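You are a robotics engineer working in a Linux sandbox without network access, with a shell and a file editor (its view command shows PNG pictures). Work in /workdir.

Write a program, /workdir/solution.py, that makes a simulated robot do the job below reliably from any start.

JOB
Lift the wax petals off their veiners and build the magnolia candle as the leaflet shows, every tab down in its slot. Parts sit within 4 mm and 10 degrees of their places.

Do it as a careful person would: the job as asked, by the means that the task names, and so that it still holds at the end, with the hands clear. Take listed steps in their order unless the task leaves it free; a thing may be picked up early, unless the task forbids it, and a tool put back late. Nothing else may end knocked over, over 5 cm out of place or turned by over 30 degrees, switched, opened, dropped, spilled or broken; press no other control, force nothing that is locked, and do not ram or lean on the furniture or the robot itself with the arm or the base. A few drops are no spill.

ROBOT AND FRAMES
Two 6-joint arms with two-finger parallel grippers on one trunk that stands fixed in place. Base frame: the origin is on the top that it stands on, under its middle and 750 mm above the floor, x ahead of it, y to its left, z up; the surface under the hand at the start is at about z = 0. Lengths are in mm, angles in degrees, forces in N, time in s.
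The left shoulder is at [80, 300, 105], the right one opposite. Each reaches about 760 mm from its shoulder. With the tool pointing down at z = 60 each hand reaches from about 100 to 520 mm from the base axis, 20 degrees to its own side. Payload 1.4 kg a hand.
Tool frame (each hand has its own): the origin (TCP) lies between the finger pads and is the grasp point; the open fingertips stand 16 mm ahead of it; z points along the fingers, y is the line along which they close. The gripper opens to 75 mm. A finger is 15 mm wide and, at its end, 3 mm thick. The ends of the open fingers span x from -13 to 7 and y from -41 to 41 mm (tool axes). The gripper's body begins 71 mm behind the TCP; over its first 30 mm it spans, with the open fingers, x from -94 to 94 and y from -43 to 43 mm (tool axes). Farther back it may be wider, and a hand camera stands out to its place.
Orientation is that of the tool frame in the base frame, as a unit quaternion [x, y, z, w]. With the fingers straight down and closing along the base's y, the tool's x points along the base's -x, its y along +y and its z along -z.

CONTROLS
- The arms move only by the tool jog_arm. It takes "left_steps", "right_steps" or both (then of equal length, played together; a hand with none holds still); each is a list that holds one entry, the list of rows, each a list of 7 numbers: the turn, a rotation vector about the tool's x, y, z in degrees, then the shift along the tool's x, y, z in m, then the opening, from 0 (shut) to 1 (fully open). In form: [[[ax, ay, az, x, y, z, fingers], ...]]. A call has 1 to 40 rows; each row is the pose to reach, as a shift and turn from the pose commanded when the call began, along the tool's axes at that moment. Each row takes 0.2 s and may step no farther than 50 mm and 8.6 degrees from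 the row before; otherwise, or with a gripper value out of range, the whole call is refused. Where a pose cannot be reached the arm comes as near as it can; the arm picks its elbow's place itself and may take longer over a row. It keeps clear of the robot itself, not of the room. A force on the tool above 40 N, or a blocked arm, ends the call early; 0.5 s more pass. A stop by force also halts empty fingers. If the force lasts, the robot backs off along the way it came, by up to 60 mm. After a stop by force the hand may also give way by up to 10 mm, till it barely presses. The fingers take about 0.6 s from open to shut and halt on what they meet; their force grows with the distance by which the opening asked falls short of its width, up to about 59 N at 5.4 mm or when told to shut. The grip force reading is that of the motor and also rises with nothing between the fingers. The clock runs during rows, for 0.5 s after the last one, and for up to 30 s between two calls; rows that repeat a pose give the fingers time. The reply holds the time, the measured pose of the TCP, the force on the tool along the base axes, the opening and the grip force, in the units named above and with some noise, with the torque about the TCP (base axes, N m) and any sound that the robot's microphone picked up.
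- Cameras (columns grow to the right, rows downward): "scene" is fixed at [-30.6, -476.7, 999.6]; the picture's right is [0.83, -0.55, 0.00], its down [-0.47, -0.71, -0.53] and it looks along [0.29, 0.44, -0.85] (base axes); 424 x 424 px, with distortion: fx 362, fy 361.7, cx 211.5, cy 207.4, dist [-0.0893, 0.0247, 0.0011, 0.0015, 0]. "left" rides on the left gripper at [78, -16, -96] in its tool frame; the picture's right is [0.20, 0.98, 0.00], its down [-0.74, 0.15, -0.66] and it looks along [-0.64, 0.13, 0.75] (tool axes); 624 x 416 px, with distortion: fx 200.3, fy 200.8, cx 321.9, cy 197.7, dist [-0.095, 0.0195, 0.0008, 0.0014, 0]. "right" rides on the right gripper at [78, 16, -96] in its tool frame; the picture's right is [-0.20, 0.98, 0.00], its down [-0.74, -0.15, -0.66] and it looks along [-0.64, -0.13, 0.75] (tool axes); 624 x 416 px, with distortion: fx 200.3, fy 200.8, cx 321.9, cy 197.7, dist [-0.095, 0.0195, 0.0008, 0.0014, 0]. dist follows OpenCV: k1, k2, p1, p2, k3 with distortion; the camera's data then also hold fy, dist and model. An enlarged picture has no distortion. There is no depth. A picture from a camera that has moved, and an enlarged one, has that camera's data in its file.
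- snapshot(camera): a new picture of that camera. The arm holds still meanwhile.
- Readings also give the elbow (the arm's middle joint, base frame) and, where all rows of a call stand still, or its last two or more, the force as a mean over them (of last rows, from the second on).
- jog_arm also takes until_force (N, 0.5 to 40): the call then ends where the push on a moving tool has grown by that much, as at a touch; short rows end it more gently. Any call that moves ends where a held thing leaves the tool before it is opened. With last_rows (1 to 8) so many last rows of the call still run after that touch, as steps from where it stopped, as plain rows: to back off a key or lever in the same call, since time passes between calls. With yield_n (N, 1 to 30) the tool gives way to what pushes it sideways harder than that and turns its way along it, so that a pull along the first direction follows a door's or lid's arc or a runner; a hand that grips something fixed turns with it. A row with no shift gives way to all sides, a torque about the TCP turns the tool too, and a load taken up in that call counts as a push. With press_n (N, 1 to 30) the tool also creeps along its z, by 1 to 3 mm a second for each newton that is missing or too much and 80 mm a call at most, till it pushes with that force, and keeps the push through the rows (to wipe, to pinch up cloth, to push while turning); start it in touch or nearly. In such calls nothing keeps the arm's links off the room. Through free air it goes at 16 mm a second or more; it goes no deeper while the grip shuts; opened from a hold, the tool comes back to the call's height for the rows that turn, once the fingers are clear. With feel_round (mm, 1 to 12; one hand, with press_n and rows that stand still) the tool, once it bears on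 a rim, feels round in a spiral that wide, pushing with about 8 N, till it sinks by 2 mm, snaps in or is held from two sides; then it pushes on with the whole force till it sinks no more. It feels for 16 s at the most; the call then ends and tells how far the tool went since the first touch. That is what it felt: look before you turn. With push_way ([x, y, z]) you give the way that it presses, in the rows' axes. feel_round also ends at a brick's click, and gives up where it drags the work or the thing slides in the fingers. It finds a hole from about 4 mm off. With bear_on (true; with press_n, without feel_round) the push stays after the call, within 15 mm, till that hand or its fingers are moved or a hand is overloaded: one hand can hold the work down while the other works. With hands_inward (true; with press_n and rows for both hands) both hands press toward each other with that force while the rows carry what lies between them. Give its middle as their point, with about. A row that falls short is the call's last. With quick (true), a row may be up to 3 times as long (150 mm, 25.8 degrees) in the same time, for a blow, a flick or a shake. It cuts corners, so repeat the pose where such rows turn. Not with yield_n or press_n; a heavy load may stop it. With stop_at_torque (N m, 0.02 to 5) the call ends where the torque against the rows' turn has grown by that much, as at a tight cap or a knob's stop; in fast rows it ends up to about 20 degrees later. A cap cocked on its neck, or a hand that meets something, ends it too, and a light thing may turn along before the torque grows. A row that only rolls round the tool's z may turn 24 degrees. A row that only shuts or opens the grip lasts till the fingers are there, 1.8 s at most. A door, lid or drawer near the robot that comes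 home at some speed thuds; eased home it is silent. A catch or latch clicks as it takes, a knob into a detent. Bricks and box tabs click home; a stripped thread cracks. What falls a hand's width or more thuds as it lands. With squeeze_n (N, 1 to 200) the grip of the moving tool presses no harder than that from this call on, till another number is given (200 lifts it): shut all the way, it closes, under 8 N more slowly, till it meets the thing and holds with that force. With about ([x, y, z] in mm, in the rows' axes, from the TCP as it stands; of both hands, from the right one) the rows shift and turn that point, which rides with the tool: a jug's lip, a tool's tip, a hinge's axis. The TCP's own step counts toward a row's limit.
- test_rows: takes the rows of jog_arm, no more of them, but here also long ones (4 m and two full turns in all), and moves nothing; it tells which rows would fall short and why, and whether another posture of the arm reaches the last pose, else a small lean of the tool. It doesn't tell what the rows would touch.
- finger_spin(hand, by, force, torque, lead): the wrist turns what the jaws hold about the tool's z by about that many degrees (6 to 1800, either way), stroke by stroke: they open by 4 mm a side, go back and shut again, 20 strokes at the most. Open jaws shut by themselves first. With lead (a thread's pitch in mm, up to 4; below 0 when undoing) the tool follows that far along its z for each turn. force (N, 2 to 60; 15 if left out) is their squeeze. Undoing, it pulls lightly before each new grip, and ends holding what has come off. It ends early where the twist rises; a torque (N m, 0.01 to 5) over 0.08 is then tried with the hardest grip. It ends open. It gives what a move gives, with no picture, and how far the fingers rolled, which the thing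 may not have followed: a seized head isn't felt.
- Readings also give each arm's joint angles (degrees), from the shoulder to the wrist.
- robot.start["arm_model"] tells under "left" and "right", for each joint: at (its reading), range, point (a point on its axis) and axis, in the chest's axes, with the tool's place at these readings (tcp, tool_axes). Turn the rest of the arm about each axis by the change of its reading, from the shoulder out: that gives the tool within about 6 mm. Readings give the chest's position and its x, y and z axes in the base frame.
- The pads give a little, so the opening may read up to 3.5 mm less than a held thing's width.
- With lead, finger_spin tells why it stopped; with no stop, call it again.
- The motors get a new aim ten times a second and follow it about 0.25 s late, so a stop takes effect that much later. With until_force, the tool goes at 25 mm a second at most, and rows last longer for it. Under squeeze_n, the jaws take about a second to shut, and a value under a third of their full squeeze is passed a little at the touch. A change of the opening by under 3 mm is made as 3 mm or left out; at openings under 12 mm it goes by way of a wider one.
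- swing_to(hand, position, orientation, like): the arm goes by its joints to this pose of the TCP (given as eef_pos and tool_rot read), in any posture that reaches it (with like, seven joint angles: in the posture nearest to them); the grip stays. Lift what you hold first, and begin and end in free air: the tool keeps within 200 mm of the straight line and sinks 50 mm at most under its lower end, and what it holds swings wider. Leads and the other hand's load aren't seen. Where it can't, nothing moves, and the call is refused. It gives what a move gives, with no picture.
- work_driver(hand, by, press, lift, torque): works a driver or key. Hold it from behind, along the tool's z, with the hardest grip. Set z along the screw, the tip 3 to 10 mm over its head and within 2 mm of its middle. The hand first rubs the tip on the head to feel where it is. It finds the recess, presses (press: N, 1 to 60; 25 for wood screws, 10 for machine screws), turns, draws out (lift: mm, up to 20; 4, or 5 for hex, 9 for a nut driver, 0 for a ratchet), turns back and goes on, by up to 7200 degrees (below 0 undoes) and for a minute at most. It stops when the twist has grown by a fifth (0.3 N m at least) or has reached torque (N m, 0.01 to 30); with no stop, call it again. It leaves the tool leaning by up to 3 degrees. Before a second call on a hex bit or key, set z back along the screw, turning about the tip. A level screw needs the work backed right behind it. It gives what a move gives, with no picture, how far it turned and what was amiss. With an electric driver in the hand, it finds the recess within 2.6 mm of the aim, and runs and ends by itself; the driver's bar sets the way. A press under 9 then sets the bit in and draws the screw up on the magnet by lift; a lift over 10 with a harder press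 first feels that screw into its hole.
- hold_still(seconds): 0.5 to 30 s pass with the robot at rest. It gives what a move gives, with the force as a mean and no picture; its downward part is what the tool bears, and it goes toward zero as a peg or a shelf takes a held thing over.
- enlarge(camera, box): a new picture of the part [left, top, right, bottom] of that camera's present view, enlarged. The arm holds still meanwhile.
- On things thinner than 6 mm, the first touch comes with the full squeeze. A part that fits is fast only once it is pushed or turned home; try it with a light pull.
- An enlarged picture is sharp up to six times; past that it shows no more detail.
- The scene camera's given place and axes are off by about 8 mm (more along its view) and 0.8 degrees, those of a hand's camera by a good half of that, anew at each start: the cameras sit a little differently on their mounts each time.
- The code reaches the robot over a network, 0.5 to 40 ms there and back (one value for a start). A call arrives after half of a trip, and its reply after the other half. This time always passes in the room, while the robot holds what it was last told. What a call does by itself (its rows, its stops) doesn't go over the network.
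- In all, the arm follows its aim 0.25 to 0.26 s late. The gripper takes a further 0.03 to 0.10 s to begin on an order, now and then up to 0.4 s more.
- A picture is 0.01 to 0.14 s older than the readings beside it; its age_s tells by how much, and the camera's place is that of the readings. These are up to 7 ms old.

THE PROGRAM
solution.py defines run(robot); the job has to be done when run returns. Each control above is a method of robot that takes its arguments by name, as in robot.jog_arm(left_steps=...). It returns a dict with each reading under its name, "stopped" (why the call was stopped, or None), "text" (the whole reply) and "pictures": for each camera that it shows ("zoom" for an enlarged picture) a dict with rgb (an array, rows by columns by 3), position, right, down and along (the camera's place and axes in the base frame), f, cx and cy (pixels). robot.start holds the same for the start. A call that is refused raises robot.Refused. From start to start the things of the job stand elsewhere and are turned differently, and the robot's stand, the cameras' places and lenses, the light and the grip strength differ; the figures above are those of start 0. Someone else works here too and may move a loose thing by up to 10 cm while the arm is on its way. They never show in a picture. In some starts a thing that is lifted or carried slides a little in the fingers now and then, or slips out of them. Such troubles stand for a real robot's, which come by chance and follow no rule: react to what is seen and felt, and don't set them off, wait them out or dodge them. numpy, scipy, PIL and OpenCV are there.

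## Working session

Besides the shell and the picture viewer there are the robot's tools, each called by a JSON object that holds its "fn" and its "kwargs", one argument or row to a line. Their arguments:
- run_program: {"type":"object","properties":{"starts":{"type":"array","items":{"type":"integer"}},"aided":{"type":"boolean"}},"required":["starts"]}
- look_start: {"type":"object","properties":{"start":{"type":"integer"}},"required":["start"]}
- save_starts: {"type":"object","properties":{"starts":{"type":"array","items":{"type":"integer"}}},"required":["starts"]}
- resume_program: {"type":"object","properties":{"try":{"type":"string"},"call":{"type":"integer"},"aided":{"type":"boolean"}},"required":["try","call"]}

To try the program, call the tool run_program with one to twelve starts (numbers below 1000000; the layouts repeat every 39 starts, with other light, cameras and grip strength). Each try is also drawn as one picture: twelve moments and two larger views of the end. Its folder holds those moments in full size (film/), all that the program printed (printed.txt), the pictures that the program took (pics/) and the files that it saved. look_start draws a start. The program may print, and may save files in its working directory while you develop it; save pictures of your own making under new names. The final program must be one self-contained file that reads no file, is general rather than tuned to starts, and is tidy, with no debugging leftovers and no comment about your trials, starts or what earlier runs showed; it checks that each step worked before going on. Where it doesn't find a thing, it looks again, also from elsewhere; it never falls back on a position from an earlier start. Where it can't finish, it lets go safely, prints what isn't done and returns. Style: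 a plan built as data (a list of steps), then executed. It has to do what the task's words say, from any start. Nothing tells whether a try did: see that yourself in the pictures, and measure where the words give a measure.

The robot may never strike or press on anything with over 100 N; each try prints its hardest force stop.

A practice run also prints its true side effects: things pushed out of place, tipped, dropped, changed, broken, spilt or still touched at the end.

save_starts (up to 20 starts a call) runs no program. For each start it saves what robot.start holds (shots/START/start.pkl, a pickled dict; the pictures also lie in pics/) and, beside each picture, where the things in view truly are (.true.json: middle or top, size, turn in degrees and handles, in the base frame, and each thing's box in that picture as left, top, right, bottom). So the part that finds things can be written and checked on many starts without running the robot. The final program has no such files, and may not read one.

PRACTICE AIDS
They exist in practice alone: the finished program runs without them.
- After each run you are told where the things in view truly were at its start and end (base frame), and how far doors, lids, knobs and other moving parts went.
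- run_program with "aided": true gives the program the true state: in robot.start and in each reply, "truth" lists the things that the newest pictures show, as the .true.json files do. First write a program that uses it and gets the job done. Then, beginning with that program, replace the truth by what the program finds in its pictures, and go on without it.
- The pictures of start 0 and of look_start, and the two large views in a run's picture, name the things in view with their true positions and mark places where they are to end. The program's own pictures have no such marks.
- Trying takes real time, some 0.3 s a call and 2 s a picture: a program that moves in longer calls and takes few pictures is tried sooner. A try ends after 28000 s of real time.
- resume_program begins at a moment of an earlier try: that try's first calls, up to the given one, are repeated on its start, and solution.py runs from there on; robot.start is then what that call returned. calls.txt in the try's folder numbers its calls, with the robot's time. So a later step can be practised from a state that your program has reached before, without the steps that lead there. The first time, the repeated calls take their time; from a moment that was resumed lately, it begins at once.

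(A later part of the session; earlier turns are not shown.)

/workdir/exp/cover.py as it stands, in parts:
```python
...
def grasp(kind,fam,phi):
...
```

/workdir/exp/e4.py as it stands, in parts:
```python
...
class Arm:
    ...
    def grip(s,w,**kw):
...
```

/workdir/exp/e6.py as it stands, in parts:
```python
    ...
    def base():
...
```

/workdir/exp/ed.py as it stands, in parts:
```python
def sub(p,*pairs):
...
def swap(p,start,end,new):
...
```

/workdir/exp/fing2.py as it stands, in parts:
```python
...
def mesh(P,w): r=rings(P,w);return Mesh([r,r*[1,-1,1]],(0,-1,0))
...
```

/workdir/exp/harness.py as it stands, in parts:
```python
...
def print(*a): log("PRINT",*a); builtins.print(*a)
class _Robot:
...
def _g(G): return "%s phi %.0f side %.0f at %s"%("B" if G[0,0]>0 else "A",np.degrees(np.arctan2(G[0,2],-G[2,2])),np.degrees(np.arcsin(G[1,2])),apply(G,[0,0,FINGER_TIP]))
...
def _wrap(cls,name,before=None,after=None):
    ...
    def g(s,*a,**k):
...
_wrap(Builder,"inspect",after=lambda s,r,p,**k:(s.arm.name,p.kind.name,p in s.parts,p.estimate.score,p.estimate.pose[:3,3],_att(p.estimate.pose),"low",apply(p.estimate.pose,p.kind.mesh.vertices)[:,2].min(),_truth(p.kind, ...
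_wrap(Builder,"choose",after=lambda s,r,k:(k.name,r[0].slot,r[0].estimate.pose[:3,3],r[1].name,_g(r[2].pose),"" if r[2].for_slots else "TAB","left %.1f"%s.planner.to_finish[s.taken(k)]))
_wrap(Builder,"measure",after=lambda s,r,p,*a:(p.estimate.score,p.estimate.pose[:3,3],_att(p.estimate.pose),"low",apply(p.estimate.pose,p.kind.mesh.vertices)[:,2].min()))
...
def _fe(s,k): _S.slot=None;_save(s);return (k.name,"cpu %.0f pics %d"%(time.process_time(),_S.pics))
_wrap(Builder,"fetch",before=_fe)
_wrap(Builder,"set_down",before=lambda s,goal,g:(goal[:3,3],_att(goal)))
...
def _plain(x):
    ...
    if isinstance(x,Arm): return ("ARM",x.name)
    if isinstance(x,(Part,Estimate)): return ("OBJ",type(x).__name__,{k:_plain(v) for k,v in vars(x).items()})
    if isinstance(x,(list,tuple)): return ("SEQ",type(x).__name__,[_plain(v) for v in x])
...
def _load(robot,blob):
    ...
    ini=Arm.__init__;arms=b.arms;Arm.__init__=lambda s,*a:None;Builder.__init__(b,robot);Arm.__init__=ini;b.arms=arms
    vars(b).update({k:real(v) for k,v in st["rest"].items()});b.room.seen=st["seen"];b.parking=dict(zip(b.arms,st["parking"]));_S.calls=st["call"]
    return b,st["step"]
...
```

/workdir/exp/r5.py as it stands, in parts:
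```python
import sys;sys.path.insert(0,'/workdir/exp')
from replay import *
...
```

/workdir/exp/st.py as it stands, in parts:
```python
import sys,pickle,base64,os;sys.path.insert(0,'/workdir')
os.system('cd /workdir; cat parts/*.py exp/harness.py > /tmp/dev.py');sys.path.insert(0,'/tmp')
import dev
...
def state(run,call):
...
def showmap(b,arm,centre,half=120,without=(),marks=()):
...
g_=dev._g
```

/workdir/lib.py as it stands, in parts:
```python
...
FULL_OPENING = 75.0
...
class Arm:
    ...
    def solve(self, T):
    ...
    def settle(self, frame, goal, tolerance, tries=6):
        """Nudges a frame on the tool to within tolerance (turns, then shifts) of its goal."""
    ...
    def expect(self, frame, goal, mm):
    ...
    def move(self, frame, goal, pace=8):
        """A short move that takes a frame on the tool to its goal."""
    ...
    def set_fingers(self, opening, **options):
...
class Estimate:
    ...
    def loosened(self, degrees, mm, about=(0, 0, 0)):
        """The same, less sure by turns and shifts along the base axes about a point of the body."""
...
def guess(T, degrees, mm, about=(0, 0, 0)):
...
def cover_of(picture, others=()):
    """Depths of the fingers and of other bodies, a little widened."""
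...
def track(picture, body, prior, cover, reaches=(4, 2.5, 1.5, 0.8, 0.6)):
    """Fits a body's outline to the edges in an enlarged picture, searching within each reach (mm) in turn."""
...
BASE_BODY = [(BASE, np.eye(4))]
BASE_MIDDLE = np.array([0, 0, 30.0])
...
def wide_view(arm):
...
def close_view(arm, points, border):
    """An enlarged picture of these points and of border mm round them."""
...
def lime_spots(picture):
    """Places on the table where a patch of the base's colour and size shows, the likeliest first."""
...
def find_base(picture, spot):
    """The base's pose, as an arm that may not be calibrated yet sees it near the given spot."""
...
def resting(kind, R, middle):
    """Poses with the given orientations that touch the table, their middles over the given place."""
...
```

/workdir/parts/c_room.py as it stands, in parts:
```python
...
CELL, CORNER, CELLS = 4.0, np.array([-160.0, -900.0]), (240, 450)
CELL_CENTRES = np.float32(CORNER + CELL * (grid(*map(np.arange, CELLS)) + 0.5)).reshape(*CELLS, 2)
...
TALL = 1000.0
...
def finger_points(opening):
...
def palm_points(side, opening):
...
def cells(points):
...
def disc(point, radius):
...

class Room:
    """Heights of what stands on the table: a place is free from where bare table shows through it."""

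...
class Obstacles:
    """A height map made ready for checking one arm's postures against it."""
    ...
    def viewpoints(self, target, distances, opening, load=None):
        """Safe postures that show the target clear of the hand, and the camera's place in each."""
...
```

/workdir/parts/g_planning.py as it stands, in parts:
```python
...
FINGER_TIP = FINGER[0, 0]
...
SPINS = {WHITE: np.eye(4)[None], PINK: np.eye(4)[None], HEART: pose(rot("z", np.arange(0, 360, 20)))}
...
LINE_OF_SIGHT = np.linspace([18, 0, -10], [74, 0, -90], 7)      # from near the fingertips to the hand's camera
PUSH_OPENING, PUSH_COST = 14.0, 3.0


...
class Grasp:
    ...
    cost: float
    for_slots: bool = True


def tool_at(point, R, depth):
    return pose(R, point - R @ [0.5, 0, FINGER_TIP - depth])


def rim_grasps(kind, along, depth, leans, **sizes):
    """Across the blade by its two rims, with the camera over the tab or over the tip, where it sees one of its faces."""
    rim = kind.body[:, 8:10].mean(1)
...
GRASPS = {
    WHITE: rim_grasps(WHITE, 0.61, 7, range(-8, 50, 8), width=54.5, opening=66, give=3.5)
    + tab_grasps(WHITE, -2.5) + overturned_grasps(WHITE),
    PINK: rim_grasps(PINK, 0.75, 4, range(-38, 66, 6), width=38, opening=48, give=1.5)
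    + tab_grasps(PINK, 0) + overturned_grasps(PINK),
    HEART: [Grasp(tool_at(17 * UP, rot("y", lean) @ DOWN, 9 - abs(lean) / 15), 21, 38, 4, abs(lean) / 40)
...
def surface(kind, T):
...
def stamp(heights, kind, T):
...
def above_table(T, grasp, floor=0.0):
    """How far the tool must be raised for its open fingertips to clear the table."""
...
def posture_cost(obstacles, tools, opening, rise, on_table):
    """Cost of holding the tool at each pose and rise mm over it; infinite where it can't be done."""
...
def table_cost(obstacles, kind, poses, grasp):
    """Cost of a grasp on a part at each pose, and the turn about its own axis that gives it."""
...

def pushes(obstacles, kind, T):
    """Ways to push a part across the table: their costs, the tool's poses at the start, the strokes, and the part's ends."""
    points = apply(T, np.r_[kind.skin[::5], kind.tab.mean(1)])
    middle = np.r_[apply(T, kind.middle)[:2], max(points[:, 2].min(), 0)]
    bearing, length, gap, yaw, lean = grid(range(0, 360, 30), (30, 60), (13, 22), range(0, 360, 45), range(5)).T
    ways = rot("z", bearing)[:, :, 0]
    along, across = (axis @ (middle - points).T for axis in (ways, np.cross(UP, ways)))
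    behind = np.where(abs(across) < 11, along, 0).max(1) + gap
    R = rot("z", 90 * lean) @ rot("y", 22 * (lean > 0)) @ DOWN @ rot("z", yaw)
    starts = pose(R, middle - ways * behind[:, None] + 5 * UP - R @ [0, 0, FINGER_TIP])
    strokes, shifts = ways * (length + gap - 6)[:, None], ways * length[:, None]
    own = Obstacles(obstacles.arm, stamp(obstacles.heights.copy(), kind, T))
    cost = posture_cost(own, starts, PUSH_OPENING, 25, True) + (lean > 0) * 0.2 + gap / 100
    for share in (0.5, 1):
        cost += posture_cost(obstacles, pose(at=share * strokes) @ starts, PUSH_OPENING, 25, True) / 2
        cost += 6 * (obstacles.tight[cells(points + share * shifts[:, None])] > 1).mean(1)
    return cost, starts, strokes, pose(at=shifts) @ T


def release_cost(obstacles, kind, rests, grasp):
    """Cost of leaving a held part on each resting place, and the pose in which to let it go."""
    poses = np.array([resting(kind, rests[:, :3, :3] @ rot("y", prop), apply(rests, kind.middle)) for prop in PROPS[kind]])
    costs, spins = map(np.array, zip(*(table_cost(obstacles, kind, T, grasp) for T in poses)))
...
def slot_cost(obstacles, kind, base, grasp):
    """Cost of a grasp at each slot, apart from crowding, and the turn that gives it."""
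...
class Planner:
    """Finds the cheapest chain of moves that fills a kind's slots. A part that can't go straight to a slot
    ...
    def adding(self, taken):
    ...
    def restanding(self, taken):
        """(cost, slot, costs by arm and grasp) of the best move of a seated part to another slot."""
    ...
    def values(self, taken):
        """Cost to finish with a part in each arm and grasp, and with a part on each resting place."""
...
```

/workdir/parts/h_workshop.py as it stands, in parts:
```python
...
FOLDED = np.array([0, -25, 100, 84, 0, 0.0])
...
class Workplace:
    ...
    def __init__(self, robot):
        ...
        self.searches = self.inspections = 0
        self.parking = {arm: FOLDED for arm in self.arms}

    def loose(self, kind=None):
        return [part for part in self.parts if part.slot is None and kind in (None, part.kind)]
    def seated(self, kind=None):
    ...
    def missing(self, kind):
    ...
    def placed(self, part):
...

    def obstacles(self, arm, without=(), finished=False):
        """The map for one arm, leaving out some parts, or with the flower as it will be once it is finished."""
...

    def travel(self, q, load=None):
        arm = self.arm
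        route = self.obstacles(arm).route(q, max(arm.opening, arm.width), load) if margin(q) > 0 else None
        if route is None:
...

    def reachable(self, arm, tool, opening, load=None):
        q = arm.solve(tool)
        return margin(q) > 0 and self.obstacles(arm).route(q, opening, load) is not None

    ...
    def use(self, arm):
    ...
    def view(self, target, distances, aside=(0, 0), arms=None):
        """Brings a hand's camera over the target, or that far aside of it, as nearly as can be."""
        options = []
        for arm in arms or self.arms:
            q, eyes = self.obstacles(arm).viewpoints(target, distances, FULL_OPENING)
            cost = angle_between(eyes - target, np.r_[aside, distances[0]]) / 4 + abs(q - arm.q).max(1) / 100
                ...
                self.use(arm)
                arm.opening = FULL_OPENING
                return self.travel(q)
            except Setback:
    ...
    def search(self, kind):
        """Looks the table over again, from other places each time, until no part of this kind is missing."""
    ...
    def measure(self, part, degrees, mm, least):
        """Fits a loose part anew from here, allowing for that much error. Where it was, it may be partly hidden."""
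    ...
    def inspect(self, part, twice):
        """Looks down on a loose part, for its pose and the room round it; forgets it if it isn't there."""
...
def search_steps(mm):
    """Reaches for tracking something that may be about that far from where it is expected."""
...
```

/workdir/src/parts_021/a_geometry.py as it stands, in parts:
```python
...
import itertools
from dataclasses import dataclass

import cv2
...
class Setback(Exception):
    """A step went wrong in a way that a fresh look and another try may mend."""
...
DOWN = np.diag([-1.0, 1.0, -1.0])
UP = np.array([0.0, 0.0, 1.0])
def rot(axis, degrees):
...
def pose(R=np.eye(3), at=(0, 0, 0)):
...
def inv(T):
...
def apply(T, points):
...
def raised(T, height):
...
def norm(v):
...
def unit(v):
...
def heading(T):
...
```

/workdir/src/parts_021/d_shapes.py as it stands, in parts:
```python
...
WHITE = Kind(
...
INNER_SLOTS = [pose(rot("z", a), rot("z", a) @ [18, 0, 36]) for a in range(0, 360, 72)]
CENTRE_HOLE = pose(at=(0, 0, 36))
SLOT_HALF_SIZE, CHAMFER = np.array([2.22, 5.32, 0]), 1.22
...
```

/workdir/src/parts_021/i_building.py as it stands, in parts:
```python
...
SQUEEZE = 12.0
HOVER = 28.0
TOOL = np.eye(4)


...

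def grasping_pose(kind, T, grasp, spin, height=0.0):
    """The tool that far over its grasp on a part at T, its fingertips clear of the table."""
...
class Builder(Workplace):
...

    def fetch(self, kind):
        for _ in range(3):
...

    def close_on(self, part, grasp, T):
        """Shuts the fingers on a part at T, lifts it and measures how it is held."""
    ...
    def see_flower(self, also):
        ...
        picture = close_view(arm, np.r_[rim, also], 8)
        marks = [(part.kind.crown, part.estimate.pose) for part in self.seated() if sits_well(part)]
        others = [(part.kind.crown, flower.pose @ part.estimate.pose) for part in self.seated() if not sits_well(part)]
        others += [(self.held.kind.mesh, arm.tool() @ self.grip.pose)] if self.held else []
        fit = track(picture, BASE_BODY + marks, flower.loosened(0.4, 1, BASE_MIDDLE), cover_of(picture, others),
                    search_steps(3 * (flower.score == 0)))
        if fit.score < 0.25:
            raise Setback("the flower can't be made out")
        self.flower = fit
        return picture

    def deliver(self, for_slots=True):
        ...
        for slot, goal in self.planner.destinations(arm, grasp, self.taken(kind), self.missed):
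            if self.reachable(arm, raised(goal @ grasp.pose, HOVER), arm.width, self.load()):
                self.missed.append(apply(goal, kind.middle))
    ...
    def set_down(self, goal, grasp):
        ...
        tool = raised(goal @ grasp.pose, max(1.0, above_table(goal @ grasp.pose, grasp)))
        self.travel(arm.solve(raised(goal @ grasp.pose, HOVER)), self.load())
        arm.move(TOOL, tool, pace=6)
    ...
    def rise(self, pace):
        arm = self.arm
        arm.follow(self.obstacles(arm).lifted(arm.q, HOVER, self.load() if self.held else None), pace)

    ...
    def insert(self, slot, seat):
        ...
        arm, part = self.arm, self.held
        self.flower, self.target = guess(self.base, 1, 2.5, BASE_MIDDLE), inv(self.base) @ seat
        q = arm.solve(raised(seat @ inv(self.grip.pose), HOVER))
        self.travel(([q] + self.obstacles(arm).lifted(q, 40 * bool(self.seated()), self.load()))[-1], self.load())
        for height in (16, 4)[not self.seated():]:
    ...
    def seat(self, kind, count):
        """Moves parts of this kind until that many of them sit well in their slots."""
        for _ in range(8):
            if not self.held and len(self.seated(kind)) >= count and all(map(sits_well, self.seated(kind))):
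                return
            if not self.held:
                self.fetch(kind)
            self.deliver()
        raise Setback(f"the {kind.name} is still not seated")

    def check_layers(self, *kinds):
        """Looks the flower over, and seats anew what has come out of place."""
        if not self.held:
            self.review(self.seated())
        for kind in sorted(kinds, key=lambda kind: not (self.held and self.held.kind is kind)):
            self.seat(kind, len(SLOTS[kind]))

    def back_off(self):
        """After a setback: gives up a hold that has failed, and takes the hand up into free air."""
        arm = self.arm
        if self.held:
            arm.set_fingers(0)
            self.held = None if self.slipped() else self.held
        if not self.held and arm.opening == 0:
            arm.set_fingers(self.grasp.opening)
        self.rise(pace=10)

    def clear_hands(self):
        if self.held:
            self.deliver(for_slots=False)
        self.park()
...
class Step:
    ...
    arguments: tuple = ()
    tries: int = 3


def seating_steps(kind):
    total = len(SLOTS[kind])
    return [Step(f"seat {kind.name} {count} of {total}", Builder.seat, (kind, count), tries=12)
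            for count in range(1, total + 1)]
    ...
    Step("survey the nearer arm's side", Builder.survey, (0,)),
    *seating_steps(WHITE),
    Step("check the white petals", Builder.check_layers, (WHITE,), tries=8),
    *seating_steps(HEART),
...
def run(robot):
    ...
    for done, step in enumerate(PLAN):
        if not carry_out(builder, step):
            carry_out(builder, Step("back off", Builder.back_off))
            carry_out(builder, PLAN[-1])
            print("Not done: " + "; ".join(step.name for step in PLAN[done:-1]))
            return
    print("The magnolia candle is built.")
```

View /workdir/start0/pics/000_scene.png

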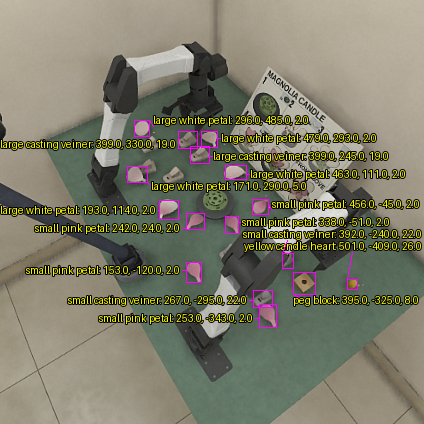

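```bash
cd /workdir/exp && cp -r ../parts ../src/parts_028 && cat > /tmp/e1.py <<'EOF'
import sys;sys.path.insert(0,'/workdir/exp')
from ed import *
sub('a_geometry.py','from dataclasses import dataclass\n','from dataclasses import dataclass, replace\n')
swap('g_planning.py','def pushes(','def release_cost(','''def pushes(obstacles, kind, T):
    """The best way to make each of the SHOVES with a part at T: the cost, the tool's pose at the start, and its stroke."""
    points = apply(T, np.r_[kind.skin[::5], kind.tab.mean(1)])
    middle = np.r_[apply(T, kind.middle)[:2], max(points[:, 2].min(), 0)]
    which, gap, yaw, lean = grid(range(len(SHOVES)), (13, 22), range(0, 360, 45), range(5)).T
    shifts = SHOVES[which.astype(int)]
    ways = unit(shifts)
    along, across = (axis @ (middle - points).T for axis in (ways, np.cross(UP, ways)))
    behind = np.where(abs(across) < 11, along, 0).max(1) + gap
    R = rot("z", 90 * lean) @ rot("y", 22 * (lean > 0)) @ DOWN @ rot("z", yaw)
    starts = pose(R, middle - ways * behind[:, None] + 4 * UP - R @ [0, 0, FINGER_TIP])
    strokes = shifts + ways * (gap - 6)[:, None]
    own = Obstacles(obstacles.arm, stamp(obstacles.heights.copy(), kind, T))
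    cost = posture_cost(own, starts, PUSHING.opening, 25, True) + (lean > 0) * 0.2 + gap / 100
    for share in (0.5, 1):
        cost += posture_cost(obstacles, pose(at=share * strokes) @ starts, PUSHING.opening, 25, True) / 2
        cost += 12 * (obstacles.tight[cells(points + share * shifts[:, None])] > 1).mean(1)
    best = np.array([np.where(which == k, cost, np.inf).argmin() for k in range(len(SHOVES))])
    return np.where(which[best] == range(len(SHOVES)), cost[best], np.inf), starts[best], strokes[best]


''')
sub('g_planning.py','PUSH_OPENING, PUSH_COST = 14.0, 3.0\n','SHOVES = np.concatenate([mm * rot("z", np.arange(0, 360, 30))[:, :, 0] for mm in (30, 60)])\n',
'''    for_slots: bool = True

''','''    for_slots: bool = True

    def turned(self, spin):
        return replace(self, pose=spin @ self.pose)


PUSHING = Grasp(np.eye(4), 0, 14, 5, 3.0, False)

''')
sub('c_room.py','''class Room:''','''def open_room(heights):
    """Distance from each cell to the nearest that isn't bare table."""
    return cv2.distanceTransform(np.uint8(heights == 0), cv2.DIST_L2, 5) * CELL


class Room:''')

swap('i_building.py','def grasping_pose(','    def fetch(self','''def grasping_pose(kind, T, grasp, height=0.0):
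    """The tool that far over its grasp on a part at T, its fingertips clear of the table."""
    floor = min(apply(T, kind.mesh.vertices)[:, 2].min(), 3)
    return raised(T @ grasp.pose, height + above_table(T @ grasp.pose, grasp, floor))


@dataclass(eq=False)
class Reach:
    """A way to take a part or, with a stroke, to push it along the table."""
    cost: float
    part: Part
    arm: Arm
    grasp: Grasp
    stroke: np.ndarray = None


class Chooser(Workplace):
    """Decides which part to take next, and how."""

    def __init__(self, robot):
        super().__init__(robot)
        self.planner = None
        self.failures = []      # (the part's place, arm, tool pose) of each reach that came to nothing

    def taken(self, kind):
        return frozenset(part.slot for part in self.seated(kind))

    def resting_places(self, kind):
        """Poses in which a part could be set down, on open table within reach."""
        heights = self.obstacles(self.arm).heights
        heights[disc(self.base[:3, 3], 90)] = TALL
        room = open_room(heights)
        spots, appeal = [], np.minimum(room, 70) - norm(CELL_CENTRES - self.base[:2, 3]) / 10
        appeal[(room < 48) | (CELL_CENTRES[..., 0] < 130)] = -np.inf
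        while len(spots) < 12 and appeal.max() > -np.inf:
            spots.append(np.r_[CELL_CENTRES.reshape(-1, 2)[appeal.argmax()], 0])
            appeal[disc(spots[-1], 70)] = -np.inf
        R = np.concatenate([rot("z", np.arange(0, 360, 30 if tilt else 360)) @ rot("y", tilt) for tilt in kind.rest_tilts])
        return np.concatenate([resting(kind, R, spot) for spot in spots])

    def replan(self, kind):
        self.planner = Planner(kind, self.base, self.resting_places(kind),
                               {arm: self.obstacles(arm, finished=True) for arm in self.arms},
                               {arm: self.obstacles(arm, self.seated()) for arm in self.arms})

    def failures_at(self, part):
        place = apply(self.placed(part), part.kind.middle)
        return [(arm, tool) for spot, arm, tool in self.failures if norm(spot - place) < 25]

    def rating(self, reach):
        """A reach's cost, and more for a change of arms and for its likeness to those that have failed."""
        tool, cost = self.placed(reach.part) @ reach.grasp.pose, reach.cost + 0.3 * (reach.arm is not self.arm)
        for arm, failed in self.failures_at(reach.part):
            change = inv(failed) @ tool
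            same_spot = norm(apply(change, FINGER_TIP * UP) - FINGER_TIP * UP) < 12 and abs(change[1, 1]) > 0.9
            same_posture = arm is reach.arm and np.trace(change[:3, :3]) > 2.8
            cost += 0.3 + 1.5 * same_spot + 1.5 * same_posture
        return cost

    def grasp_costs(self, part, poses, finished=False):
        """By arm, grasp and pose: the cost of that grasp on the part, were it at that pose, and the turn that gives it."""
        maps = [self.obstacles(arm, [part], finished) for arm in self.arms]
        table = np.array([[table_cost(m, part.kind, poses, grasp) for grasp in GRASPS[part.kind]] for m in maps])
        return table[:, :, 0], table[:, :, 1].astype(int)

    def hemmed_in(self, part):
        """Whether a loose part would be hard to take once the flower stands."""
        if norm(part.middle - self.base[:3, 3]) > FLOWER_SHADOW:
            return False
        own = [[grasp.cost] for grasp in GRASPS[part.kind]]
        now, later = ((self.grasp_costs(part, part.estimate.pose[None], finished)[0] + own).min()
                      for finished in (False, True))
        return later > max(1.5, min(now + 0.7, 20))

    def drawings(self, kind):
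        """Ways to take a part out of its slot, if one sits badly or is better stood in another."""
        planner, taken = self.planner, self.taken(kind)
        cost, slot, costs = planner.restanding(taken)
        for part in self.seated(kind):
            if not sits_well(part):
                cost, slot = -np.inf, part.slot
                costs = planner.work[taken - {slot}][..., slot] + planner.taking
        if not cost < planner.adding(taken) - 0.01:
            return []
        part = next(part for part in self.seated(kind) if part.slot == slot)
        return [Reach(costs[a, g], part, arm,
                      grasp.turned(SPINS[kind][slot_cost(planner.flower_maps[arm], kind, self.base, grasp)[1][slot]]))
                for a, arm in enumerate(self.arms) for g, grasp in enumerate(GRASPS[kind])]

    def takings(self, part, onward):
        costs, spins = (table[..., 0] for table in self.grasp_costs(part, part.estimate.pose[None]))
        return [Reach(costs[a, g] + onward[a, g], part, arm, grasp.turned(SPINS[part.kind][spins[a, g]]))
                for a, arm in enumerate(self.arms) for g, grasp in enumerate(GRASPS[part.kind])]

    def pushings(self, part, onward):
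        """Ways to push a part to where it is easier to take, or at least has more room."""
        T, reaches = part.estimate.pose, []
        afterwards = (self.grasp_costs(part, pose(at=SHOVES) @ T)[0] + onward[..., None]).min((0, 1))
        for arm in self.arms:
            obstacles = self.obstacles(arm, [part])
            costs, starts, strokes = pushes(obstacles, part.kind, T)
            costs += PUSHING.cost + np.minimum(afterwards, onward.min() + 12)
            costs += np.maximum(60 - open_room(obstacles.heights)[cells(part.middle + SHOVES)], 0) / 25
            reaches += [Reach(cost, part, arm, PUSHING.turned(inv(T) @ start), stroke)
                        for cost, start, stroke in zip(costs, starts, strokes)]
        return reaches

    def choose(self, kind, parts):
        """The cheapest reach, for one of these loose parts or for a seated one, to which there is a free way."""
        self.replan(kind)
        onward = self.planner.taking + np.minimum(self.planner.values(self.taken(kind))[0], 400)
        reaches = self.drawings(kind)
        if not reaches:
            reaches = [reach for part in parts for reach in self.takings(part, onward)]
            if min(map(self.rating, reaches), default=np.inf) > onward.min() + PUSHING.cost:
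                reaches += [reach for part in parts for reach in self.pushings(part, onward)]
        for reach in sorted((reach for reach in reaches if reach.cost < np.inf), key=self.rating)[:25]:
            hover = grasping_pose(kind, self.placed(reach.part), reach.grasp, HOVER)
            if self.reachable(reach.arm, hover, reach.grasp.opening):
                return reach
        for part in parts:
            part.inspected = False
        raise Setback(f"no {kind.name} can be taken")


class Builder(Chooser):
    """Takes parts, carries them and seats them."""

    def __init__(self, robot):
        super().__init__(robot)
        self.grasp = None                   # the one meant for the part in hand
        self.flower = self.target = None    # the base as the hand sees it, and the seat aimed at on it
        self.missed = []                    # places that the part in hand didn't get to

''')
swap('i_building.py','    def fetch(self','    def close_on(','''    def take_stock(self, kind):
        """Makes sure that every part of a kind is found, and that the loose ones have been looked at closely."""
        for _ in range(3):
            if self.missing(kind):
                self.search(kind)
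            for part in [part for part in self.loose(kind) if not part.inspected]:
                self.inspect(part, twice=bool(self.failures_at(part)))
            if not self.missing(kind) and all(part.inspected for part in self.loose(kind)):
                return

    def fetch(self, kind, parts):
        """Takes a part in hand, or only pushes one to where it can be taken."""
        reach = self.choose(kind, parts)
        part, T = reach.part, self.placed(reach.part)
        self.failures.append((apply(T, kind.middle), reach.arm, T @ reach.grasp.pose))
        self.use(reach.arm)
        if part.slot is not None:
            self.draw_out(part, reach.grasp)
        elif reach.stroke is None:
            self.approach(part, reach.grasp)
            self.close_on(part, reach.grasp, part.estimate.pose)
        else:
            self.approach(part, reach.grasp)
            return self.push(part, reach.stroke)
        self.failures.pop()

    def approach(self, part, grasp):
        """Lowers the open fingers to their place at a loose part, measuring it anew on the way."""
        arm = self.arm
        tool = lambda height: grasping_pose(part.kind, part.estimate.pose, grasp, height)
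        arm.opening, part.inspected = grasp.opening, False
        self.travel(arm.solve(tool(HOVER)))
        self.measure(part, 2, 3, 0.28)
        arm.move(TOOL, tool(9))
        arm.expect(TOOL, tool(9), 8)
        arm.settle(TOOL, tool(9), [3, 3, 3, 2, 2, 3], tries=2)
        self.measure(part, 0.4, 0.9, 0.1)
        arm.move(TOOL, tool(0))
        arm.expect(TOOL, tool(0), 8)
        arm.settle(TOOL, tool(0), [2, 2, 2, 1.2, 1.2, 0.7], tries=4)
        arm.expect(TOOL, tool(0), 3.5)

    def push(self, part, stroke):
        arm = self.arm
        path = pose(at=np.outer([0.25, 0.5, 0.75, 1, 1 - 5 / norm(stroke)], stroke)) @ arm.tool()
        for tool in path:
            arm.move(TOOL, tool, pace=4)
            arm.expect(TOOL, tool, 8)
        part.estimate.pose = pose(at=stroke - 10 * unit(stroke)) @ part.estimate.pose
        self.rise(pace=7)

    def draw_out(self, part, grasp):
        arm = self.arm
        arm.opening, self.flower = grasp.width + 7, guess(self.base, 1, 2.5, BASE_MIDDLE)
        self.travel(arm.solve(raised(self.placed(part) @ grasp.pose, HOVER)))
        for height in (12, 4, 0):
            self.see_flower(apply(self.flower.pose @ part.estimate.pose, part.kind.mesh.vertices))
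            goal = raised(self.flower.pose @ part.estimate.pose @ grasp.pose, height)
            arm.move(TOOL, goal)
            arm.settle(TOOL, goal, [1.5, 1.5, 1.5, 0.7, 0.7, 1])
        self.close_on(part, grasp, self.flower.pose @ part.estimate.pose)

''')
sub('i_building.py','HOVER = 28.0\n','HOVER = 28.0\nFLOWER_SHADOW = 190.0       # how far from its middle the finished flower can get in the hand\'s way\n',
'''        marks = [(part.kind.crown, part.estimate.pose) for part in self.seated() if sits_well(part)]
''','',
'''        others += [(self.held.kind.mesh, arm.tool() @ self.grip.pose)] if self.held else []
        fit = track(picture, BASE_BODY + marks, flower.loosened(0.4, 1, BASE_MIDDLE), cover_of(picture, others),
                    search_steps(3 * (flower.score == 0)))
        if fit.score < 0.25:
            raise Setback("the flower can't be made out")
        self.flower = fit
        return picture
''','''        fit = track(picture, self.flower_body(), flower.loosened(0.4, 1, BASE_MIDDLE),
                    cover_of(picture, others + self.in_hand()), search_steps(3 * (flower.score == 0)))
        if fit.score < 0.25:
            self.base_in_doubt = True
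            raise Setback("the flower can't be made out")
        self.flower = fit
        self.shift_base(fit.pose, 0.1 * (fit.score > 0.4))
        return picture

    def flower_body(self):
        return BASE_BODY + [(part.kind.crown, part.estimate.pose) for part in self.seated() if sits_well(part)]

    def shift_base(self, T, share):
        """The base stands loose: takes it to have gone that share of the way along the table to T."""
        change = inv(self.base) @ T
        shift = apply(change, BASE_MIDDLE) * [1, 1, 0]
        self.base = self.base @ pose(rot("z", share * heading(change)), share * shift)

    def refind_base(self):
        """Looks for the flower from above, as it may have been moved."""
        middle, body = apply(self.base, BASE_MIDDLE), self.flower_body()
        for aside in ((-40, 0), (0, 90), (0, -90)):
            self.view(middle, (240, 300), aside)
            for spot in [middle] + lime_spots(wide_view(self.arm))[:3]:
                picture = close_view(self.arm, spot, 110)
                cover = cover_of(picture, self.in_hand())
                starts = [guess(self.base, 1, 2.5, BASE_MIDDLE)]
                starts += [guess(T, 2, 3, BASE_MIDDLE) for T in find_base(picture, spot).pose @ FIFTHS]
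                fit = max((track(picture, body, start, cover, search_steps(3)) for start in starts),
                          key=lambda fit: fit.score - abs(heading(inv(self.base) @ fit.pose)) / 2000)
                if fit.score > 0.45:
                    self.shift_base(fit.pose, 1)
                    return self.replan(self.planner.kind)
''',
'''        self.flower, self.target = guess(self.base, 1, 2.5, BASE_MIDDLE), inv(self.base) @ seat
        q = arm.solve(raised(seat @ inv(self.grip.pose), HOVER))
''','''        self.flower, self.target = guess(self.base, 1, 2.5, BASE_MIDDLE), inv(self.planner.base) @ seat
        q = arm.solve(raised(self.base @ self.target @ inv(self.grip.pose), HOVER))
''',
'''        self.missed = []                    # places that the part in hand didn't get to
''','''        self.missed = []                    # places that the part in hand didn't get to
        self.base_in_doubt = False
''',
'''self.load() if self.held else None), pace)''','''self.load()), pace)''',
'''        for _ in range(8):
            if not self.held and len(self.seated(kind)) >= count and all(map(sits_well, self.seated(kind))):
                return
            if not self.held:
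                self.fetch(kind)
            self.deliver()
        raise Setback(f"the {kind.name} is still not seated")
''','''        for _ in range(8):
            if not self.held:
                if len(self.seated(kind)) >= count and all(map(sits_well, self.seated(kind))):
                    return
                self.take_stock(kind)
                self.fetch(kind, self.loose(kind))
            if self.held:
                self.deliver(for_slots=self.held.kind is kind)
        raise Setback(f"the {kind.name} is still not seated")

    def make_room(self, kind):
        """Moves the parts of a kind that the flower would hem in out into the open, or the last white one to a slot."""
        for _ in range(8):
            if not self.held:
                self.take_stock(kind)
                parts = list(filter(self.hemmed_in, self.loose(kind)))
                if not parts:
                    return
                self.fetch(kind, parts)
            if self.held:
                self.deliver(for_slots=self.held.kind is WHITE and not any(map(self.hemmed_in, self.loose())))
''',
'''            arm.set_fingers(self.grasp.opening)
        self.rise(pace=10)
''','''            arm.set_fingers(self.grasp.opening)
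        self.rise(pace=10)
        if self.base_in_doubt:
            self.base_in_doubt = False
            self.refind_base()
''',
'''    tries: int = 3

''','''    tries: int = 3
    needed: bool = True

''',
'tries=12)','tries=16)',
'''    *seating_steps(WHITE),
''','''    *(Step(f"move any {kind.name} out of the flower's way", Builder.make_room, (kind,), tries=5, needed=False)
      for kind in (PINK, HEART, WHITE)),
    *seating_steps(WHITE),
''',
'''        if not carry_out(builder, step):
            carry_out(builder, Step("back off", Builder.back_off))
            carry_out(builder, PLAN[-1])
            print("Not done: " + "; ".join(step.name for step in PLAN[done:-1]))
            return
''','''        if carry_out(builder, step):
            continue
        carry_out(builder, Step("back off", Builder.back_off))
        if step.needed:
            carry_out(builder, PLAN[-1])
            print("Not done: " + "; ".join(step.name for step in PLAN[done:-1]))
            return
''')
sub('d_shapes.py','CENTRE_HOLE = ','FIFTHS = pose(rot("z", np.arange(0, 360, 72)))\nCENTRE_HOLE = ')
sub('h_workshop.py','''        self.parking = {arm: FOLDED for arm in self.arms}
''','''        self.parking = {arm: FOLDED for arm in self.arms}
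        self.held = self.grip = None        # the part in hand, and its pose in the tool frame
''',
'''    def obstacles(self, arm, w''','''    def in_hand(self):
        return [(self.held.kind.mesh, self.arm.tool() @ self.grip.pose)] if self.held else []

    def load(self):
        return apply(self.grip.pose, self.held.kind.mesh.vertices[::3]) if self.held else None

    def obstacles(self, arm, w''',
'''    def travel(self, q, load=None):
        arm = self.arm
        route = self.obstacles(arm).route(q, max(arm.opening, arm.width), load) if''','''    def travel(self, q):
        arm = self.arm
        route = self.obstacles(arm).route(q, max(arm.opening, arm.width), self.load()) if''',
'''    def reachable(self, arm, tool, opening, load=None):''','''    def reachable(self, arm, tool, opening):''',
'''route(q, opening, load) is not None''','''route(q, opening, self.load()) is not None''',
'''        for arm in arms or self.arms:
            q, eyes = self.obstacles(arm).viewpoints(target, distances, FULL_OPENING)''','''        for arm in [self.arm] if self.held else arms or self.arms:
            q, eyes = self.obstacles(arm).viewpoints(target, distances, FULL_OPENING, self.load())''',
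'''                arm.opening = FULL_OPENING
                return self.travel(q)''','''                arm.opening = 0 if self.held else FULL_OPENING
                return self.travel(q)''')
sub('i_building.py',', HOVER), arm.width, self.load()):',', HOVER), arm.width):',
'self.travel(arm.solve(raised(goal @ grasp.pose, HOVER)), self.load())','self.travel(arm.solve(raised(goal @ grasp.pose, HOVER)))',
'self.load()))[-1], self.load())','self.load()))[-1])')
sub('exp/harness.py','''after=lambda s,r,k:(k.name,r[0].slot,r[0].estimate.pose[:3,3],r[1].name,_g(r[2].pose),"" if r[2].for_slots else "TAB","left %.1f"%s.planner.to_finish[s.taken(k)]))''',
'''after=lambda s,r,k,ps:(k.name,r.part.slot,r.part.estimate.pose[:3,3],r.arm.name,_g(r.grasp.pose),"" if r.grasp.for_slots else "TAB" if r.stroke is None else "PUSH %s"%r.stroke,"cost %.1f left %.1f"%(s.rating(r),s.planner.to_finish[s.taken(k)])))
_wrap(Builder,"refind_base",before=lambda s:(s.base[:2,3],heading(s.base)),after=lambda s,r:(s.base[:2,3],heading(s.base)))''',
'_wrap(Builder,"fetch",before=_fe)','_wrap(Builder,"take_stock",before=_fe)',
'isinstance(x,(Part,Estimate))','isinstance(x,(Part,Estimate,Grasp))',
'''b.room.seen=st["seen"];''','''b.failures=[f for f in b.failures if not isinstance(f[2],Grasp)];b.room.seen=st["seen"];''')
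EOF
python3 /tmp/e1.py && cd .. && ./build.sh dev && python3 -m pyflakes lib.py 2>/dev/null; python3 -c "import solution"; cat > exp/q9.py <<'EOF'
from st import *
import time
ims=[]
for run,call in (('021_start7',308),('021_start2',515),('021_start9',214),('021_start10',539),('021_start11',461)):
    b=state(run,call);kind=WHITE if len(b.seated(WHITE))<5 else PINK
    t=time.time();r=b.choose(kind,b.loose(kind));print(run,'%.1fs'%(time.time()-t),r.part.middle,r.arm.name,g_(r.grasp.pose),r.grasp.for_slots,r.stroke,'%.1f %.1f'%(r.cost,b.planner.adding(b.taken(kind))))
    T=grasping_pose(kind,b.placed(r.part),r.grasp);pts=np.r_[apply(T,finger_points(r.grasp.opening)),surface(kind,b.placed(r.part))[::4]]
    if r.stroke is not None: pts=np.r_[pts,apply(T,[0,0,15])+np.outer(np.linspace(0,1,30),r.stroke)]
    ims.append(showmap(b,r.arm,r.part.middle,100,[r.part],pts))
    b=state(run,0+min(call,140)) if 0 else None
ims.append(ims[0]*0)
cv2.imwrite('/workdir/v/a.png',np.vstack([np.hstack(ims[:3]),np.hstack(ims[3:])]))
import pickle
for n in (0,2,6,7,8,9,10,11):
    c=pickle.load(open('/workdir/runs/021_start%d/states.pkl'%n,'rb'))[0];b=state('021_start%d'%n,c);t=time.time();out=[]
    for p in b.loose():
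        d=norm(p.middle-b.base[:3,3])
        if d<200:
            own=[[g.cost] for g in GRASPS[p.kind]]
            out.append('%s r%.0f %.1f/%.1f'%(p.kind.name[:1],d,*((b.grasp_costs(p,p.estimate.pose[None],f)[0]+own).min() for f in (0,1))))
    print(n,len(b.parts),out,'%.1fs'%(time.time()-t))
EOF
cd exp && OMP_NUM_THREADS=1 python3 q9.py
```

```text
021_start7 2.6s [273.04  -4.25  16.28] right B phi 25 side -15 at [ 10.27 -38.1   -9.21] False [-65.82  38.     0.  ] 15.4 1.1
021_start2 3.2s [269.27 255.4    6.76] left B phi 46 side 0 at [24.71 -0.   32.1 ] True None 5.3 4.1
021_start9 2.4s [531.92 407.66   8.19] left A phi 41 side -22 at [-19.3   -5.63 -23.96] False [ 0. 76.  0.] 7.9 2.2
021_start10 3.0s [453.58 326.07   6.72] left A phi 72 side -17 at [36.48 28.35 55.56] False [ -0. -46.   0.] 17.3 1.2
021_start11 4.4s [ 221.99 -127.28    5.77] left B phi 52 side 0 at [25.03 -0.   32.38] True None 9.1 7.6
0 11 ['w r155 1.0/1.1', 'p r92 1.7/3.1', 'p r92 2.2/6.2', 'w r140 2.1/inf', 'p r148 2.1/inf'] 1.6s
2 11 ['w r187 3.0/3.0', 'h r103 0.0/0.1', 'p r128 3.3/11.6', 'w r158 inf/inf', 'p r151 1.8/inf'] 1.3s
6 11 ['p r141 1.4/1.4', 'w r123 3.2/inf', 'p r163 2.5/2.5', 'w r174 5.4/inf'] 1.2s
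7 11 ['w r165 2.1/inf', 'p r199 5.9/inf', 'w r150 3.9/3.9'] 0.9s
8 11 ['w r169 5.8/5.8', 'p r172 2.3/2.3', 'p r86 3.4/8.4', 'p r179 3.8/3.8'] 1.3s
9 11 ['p r125 2.0/2.0', 'w r192 2.1/inf', 'w r153 2.6/inf', 'p r152 2.9/3.5'] 1.2s
10 11 ['w r172 2.1/2.1', 'p r166 2.3/2.3', 'p r141 3.8/inf', 'w r196 1.4/1.4'] 1.2s
11 11 ['p r127 0.7/2.2', 'w r166 0.8/0.8', 'p r141 inf/inf', 'p r169 5.4/inf'] 1.3s
```

View /workdir/v/a.png

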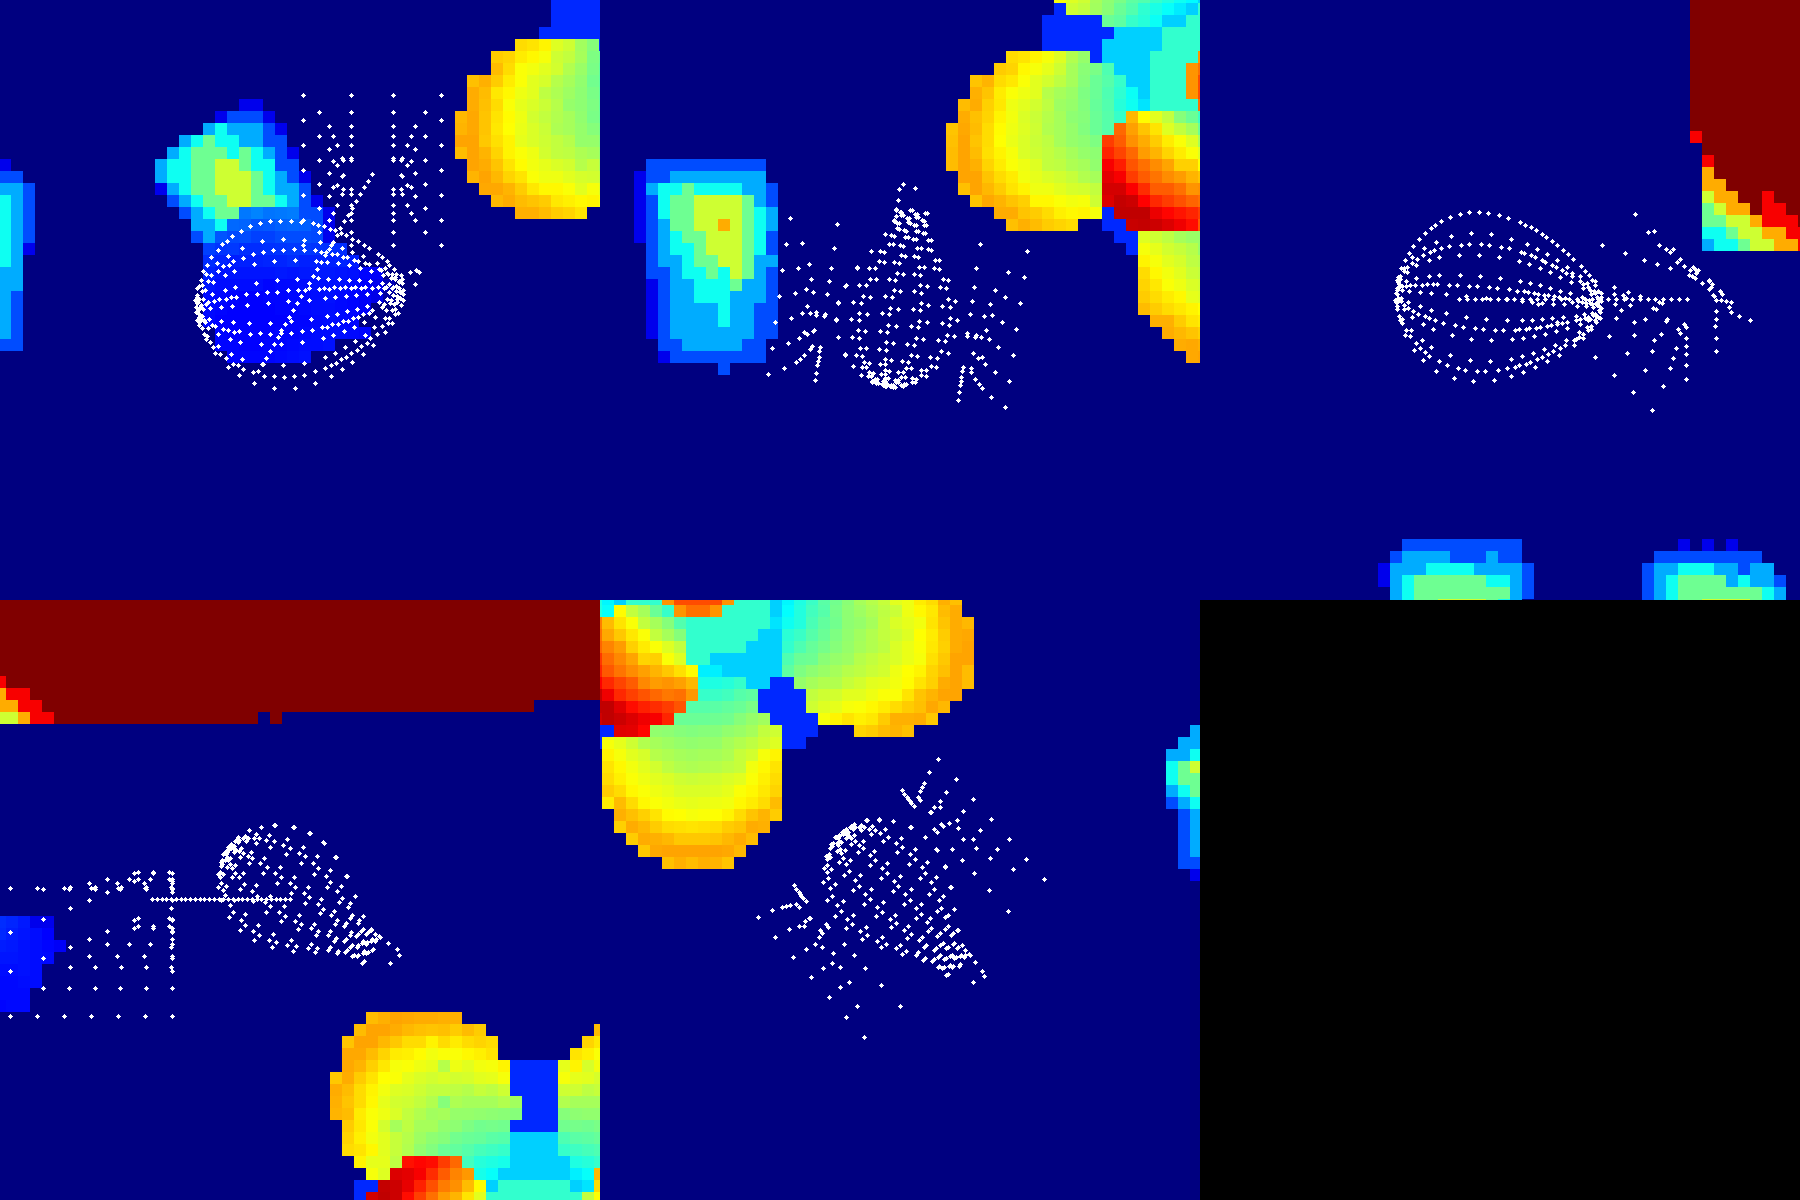

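```bash
cd /workdir/exp && cat > q9.py <<'EOF'
from st import *
import time,pickle
ims=[]
for n,r0 in ((9,192),(7,199),(6,174),(11,169),(0,148),(7,165)):
    c=pickle.load(open('/workdir/runs/021_start%d/states.pkl'%n,'rb'))[0];b=state('021_start%d'%n,c)
    p=min(b.loose(),key=lambda p:abs(norm(p.middle-b.base[:3,3])-r0))
    costs=b.grasp_costs(p,p.estimate.pose[None],0)[0][...,0]
    print(n,p.kind.name,p.middle,[(b.arms[a].name[0],g_(GRASPS[p.kind][g].pose)[:16],round(costs[a,g],1)) for a,g in zip(*np.nonzero(costs<99))])
    a,g=np.unravel_index(costs.argmin(),costs.shape);g=GRASPS[p.kind][g];arm=b.arms[a]
    T=grasping_pose(p.kind,b.placed(p),g);pts=np.r_[apply(T,finger_points(g.opening)),apply(T,palm_points(arm.side,g.opening)),surface(p.kind,b.placed(p))[::4]]
    o=b.obstacles;b.obstacles=lambda arm,w:o(arm,w,True)
    ims.append(cv2.resize(showmap(b,arm,p.middle,150,[p],pts),(600,600),interpolation=cv2.INTER_AREA))
cv2.imwrite('/workdir/v/a.png',np.vstack([np.hstack(ims[:3]),np.hstack(ims[3:])]))
EOF
OMP_NUM_THREADS=1 python3 q9.py
```

```text
9 white petal [171.3  222.78   7.05] [('l', 'A phi 16 side 0 ', np.float64(2.0)), ('l', 'A phi 24 side 0 ', np.float64(2.3))]
7 pink petal [ 199.62 -278.64    4.89] [('r', 'B phi 76 side 19', np.float64(4.1))]
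6 white petal [433.4  184.02   7.59] [('r', 'A phi 69 side -1', np.float64(3.6))]
11 pink petal [ 472.24 -147.91    5.77] [('r', 'B phi 60 side 20', np.float64(8.4)), ('r', 'B phi 75 side 0 ', np.float64(4.3)), ('r', 'B phi 76 side 19', np.float64(12.8)), ('r', 'A phi 89 side 18', np.float64(3.6)), ('l', 'A phi 88 side 0 ', np.float64(4.2)), ('l', 'A phi 89 side 18', np.float64(4.3))]
0 pink petal [461.38 -36.92   4.68] [('l', 'B phi 22 side 0 ', np.float64(2.2)), ('l', 'B phi 28 side 0 ', np.float64(2.2)), ('l', 'B phi 34 side 0 ', np.float64(2.3)), ('l', 'B phi 40 side 0 ', np.float64(2.5)), ('l', 'A phi 52 side 0 ', np.float64(4.9)), ('r', 'B phi 22 side 0 ', np.float64(1.9)), ('r', 'B phi 28 side 0 ', np.float64(1.9)), ('r', 'B phi 34 side 0 ', np.float64(2.0)), ('r', 'B phi 40 side 0 ', np.float64(2.1))]
7 white petal [272.72  -3.8   16.07] [('r', 'A phi 67 side 0 ', np.float64(0.6)), ('r', 'A phi 69 side 18', np.float64(0.7))]
```

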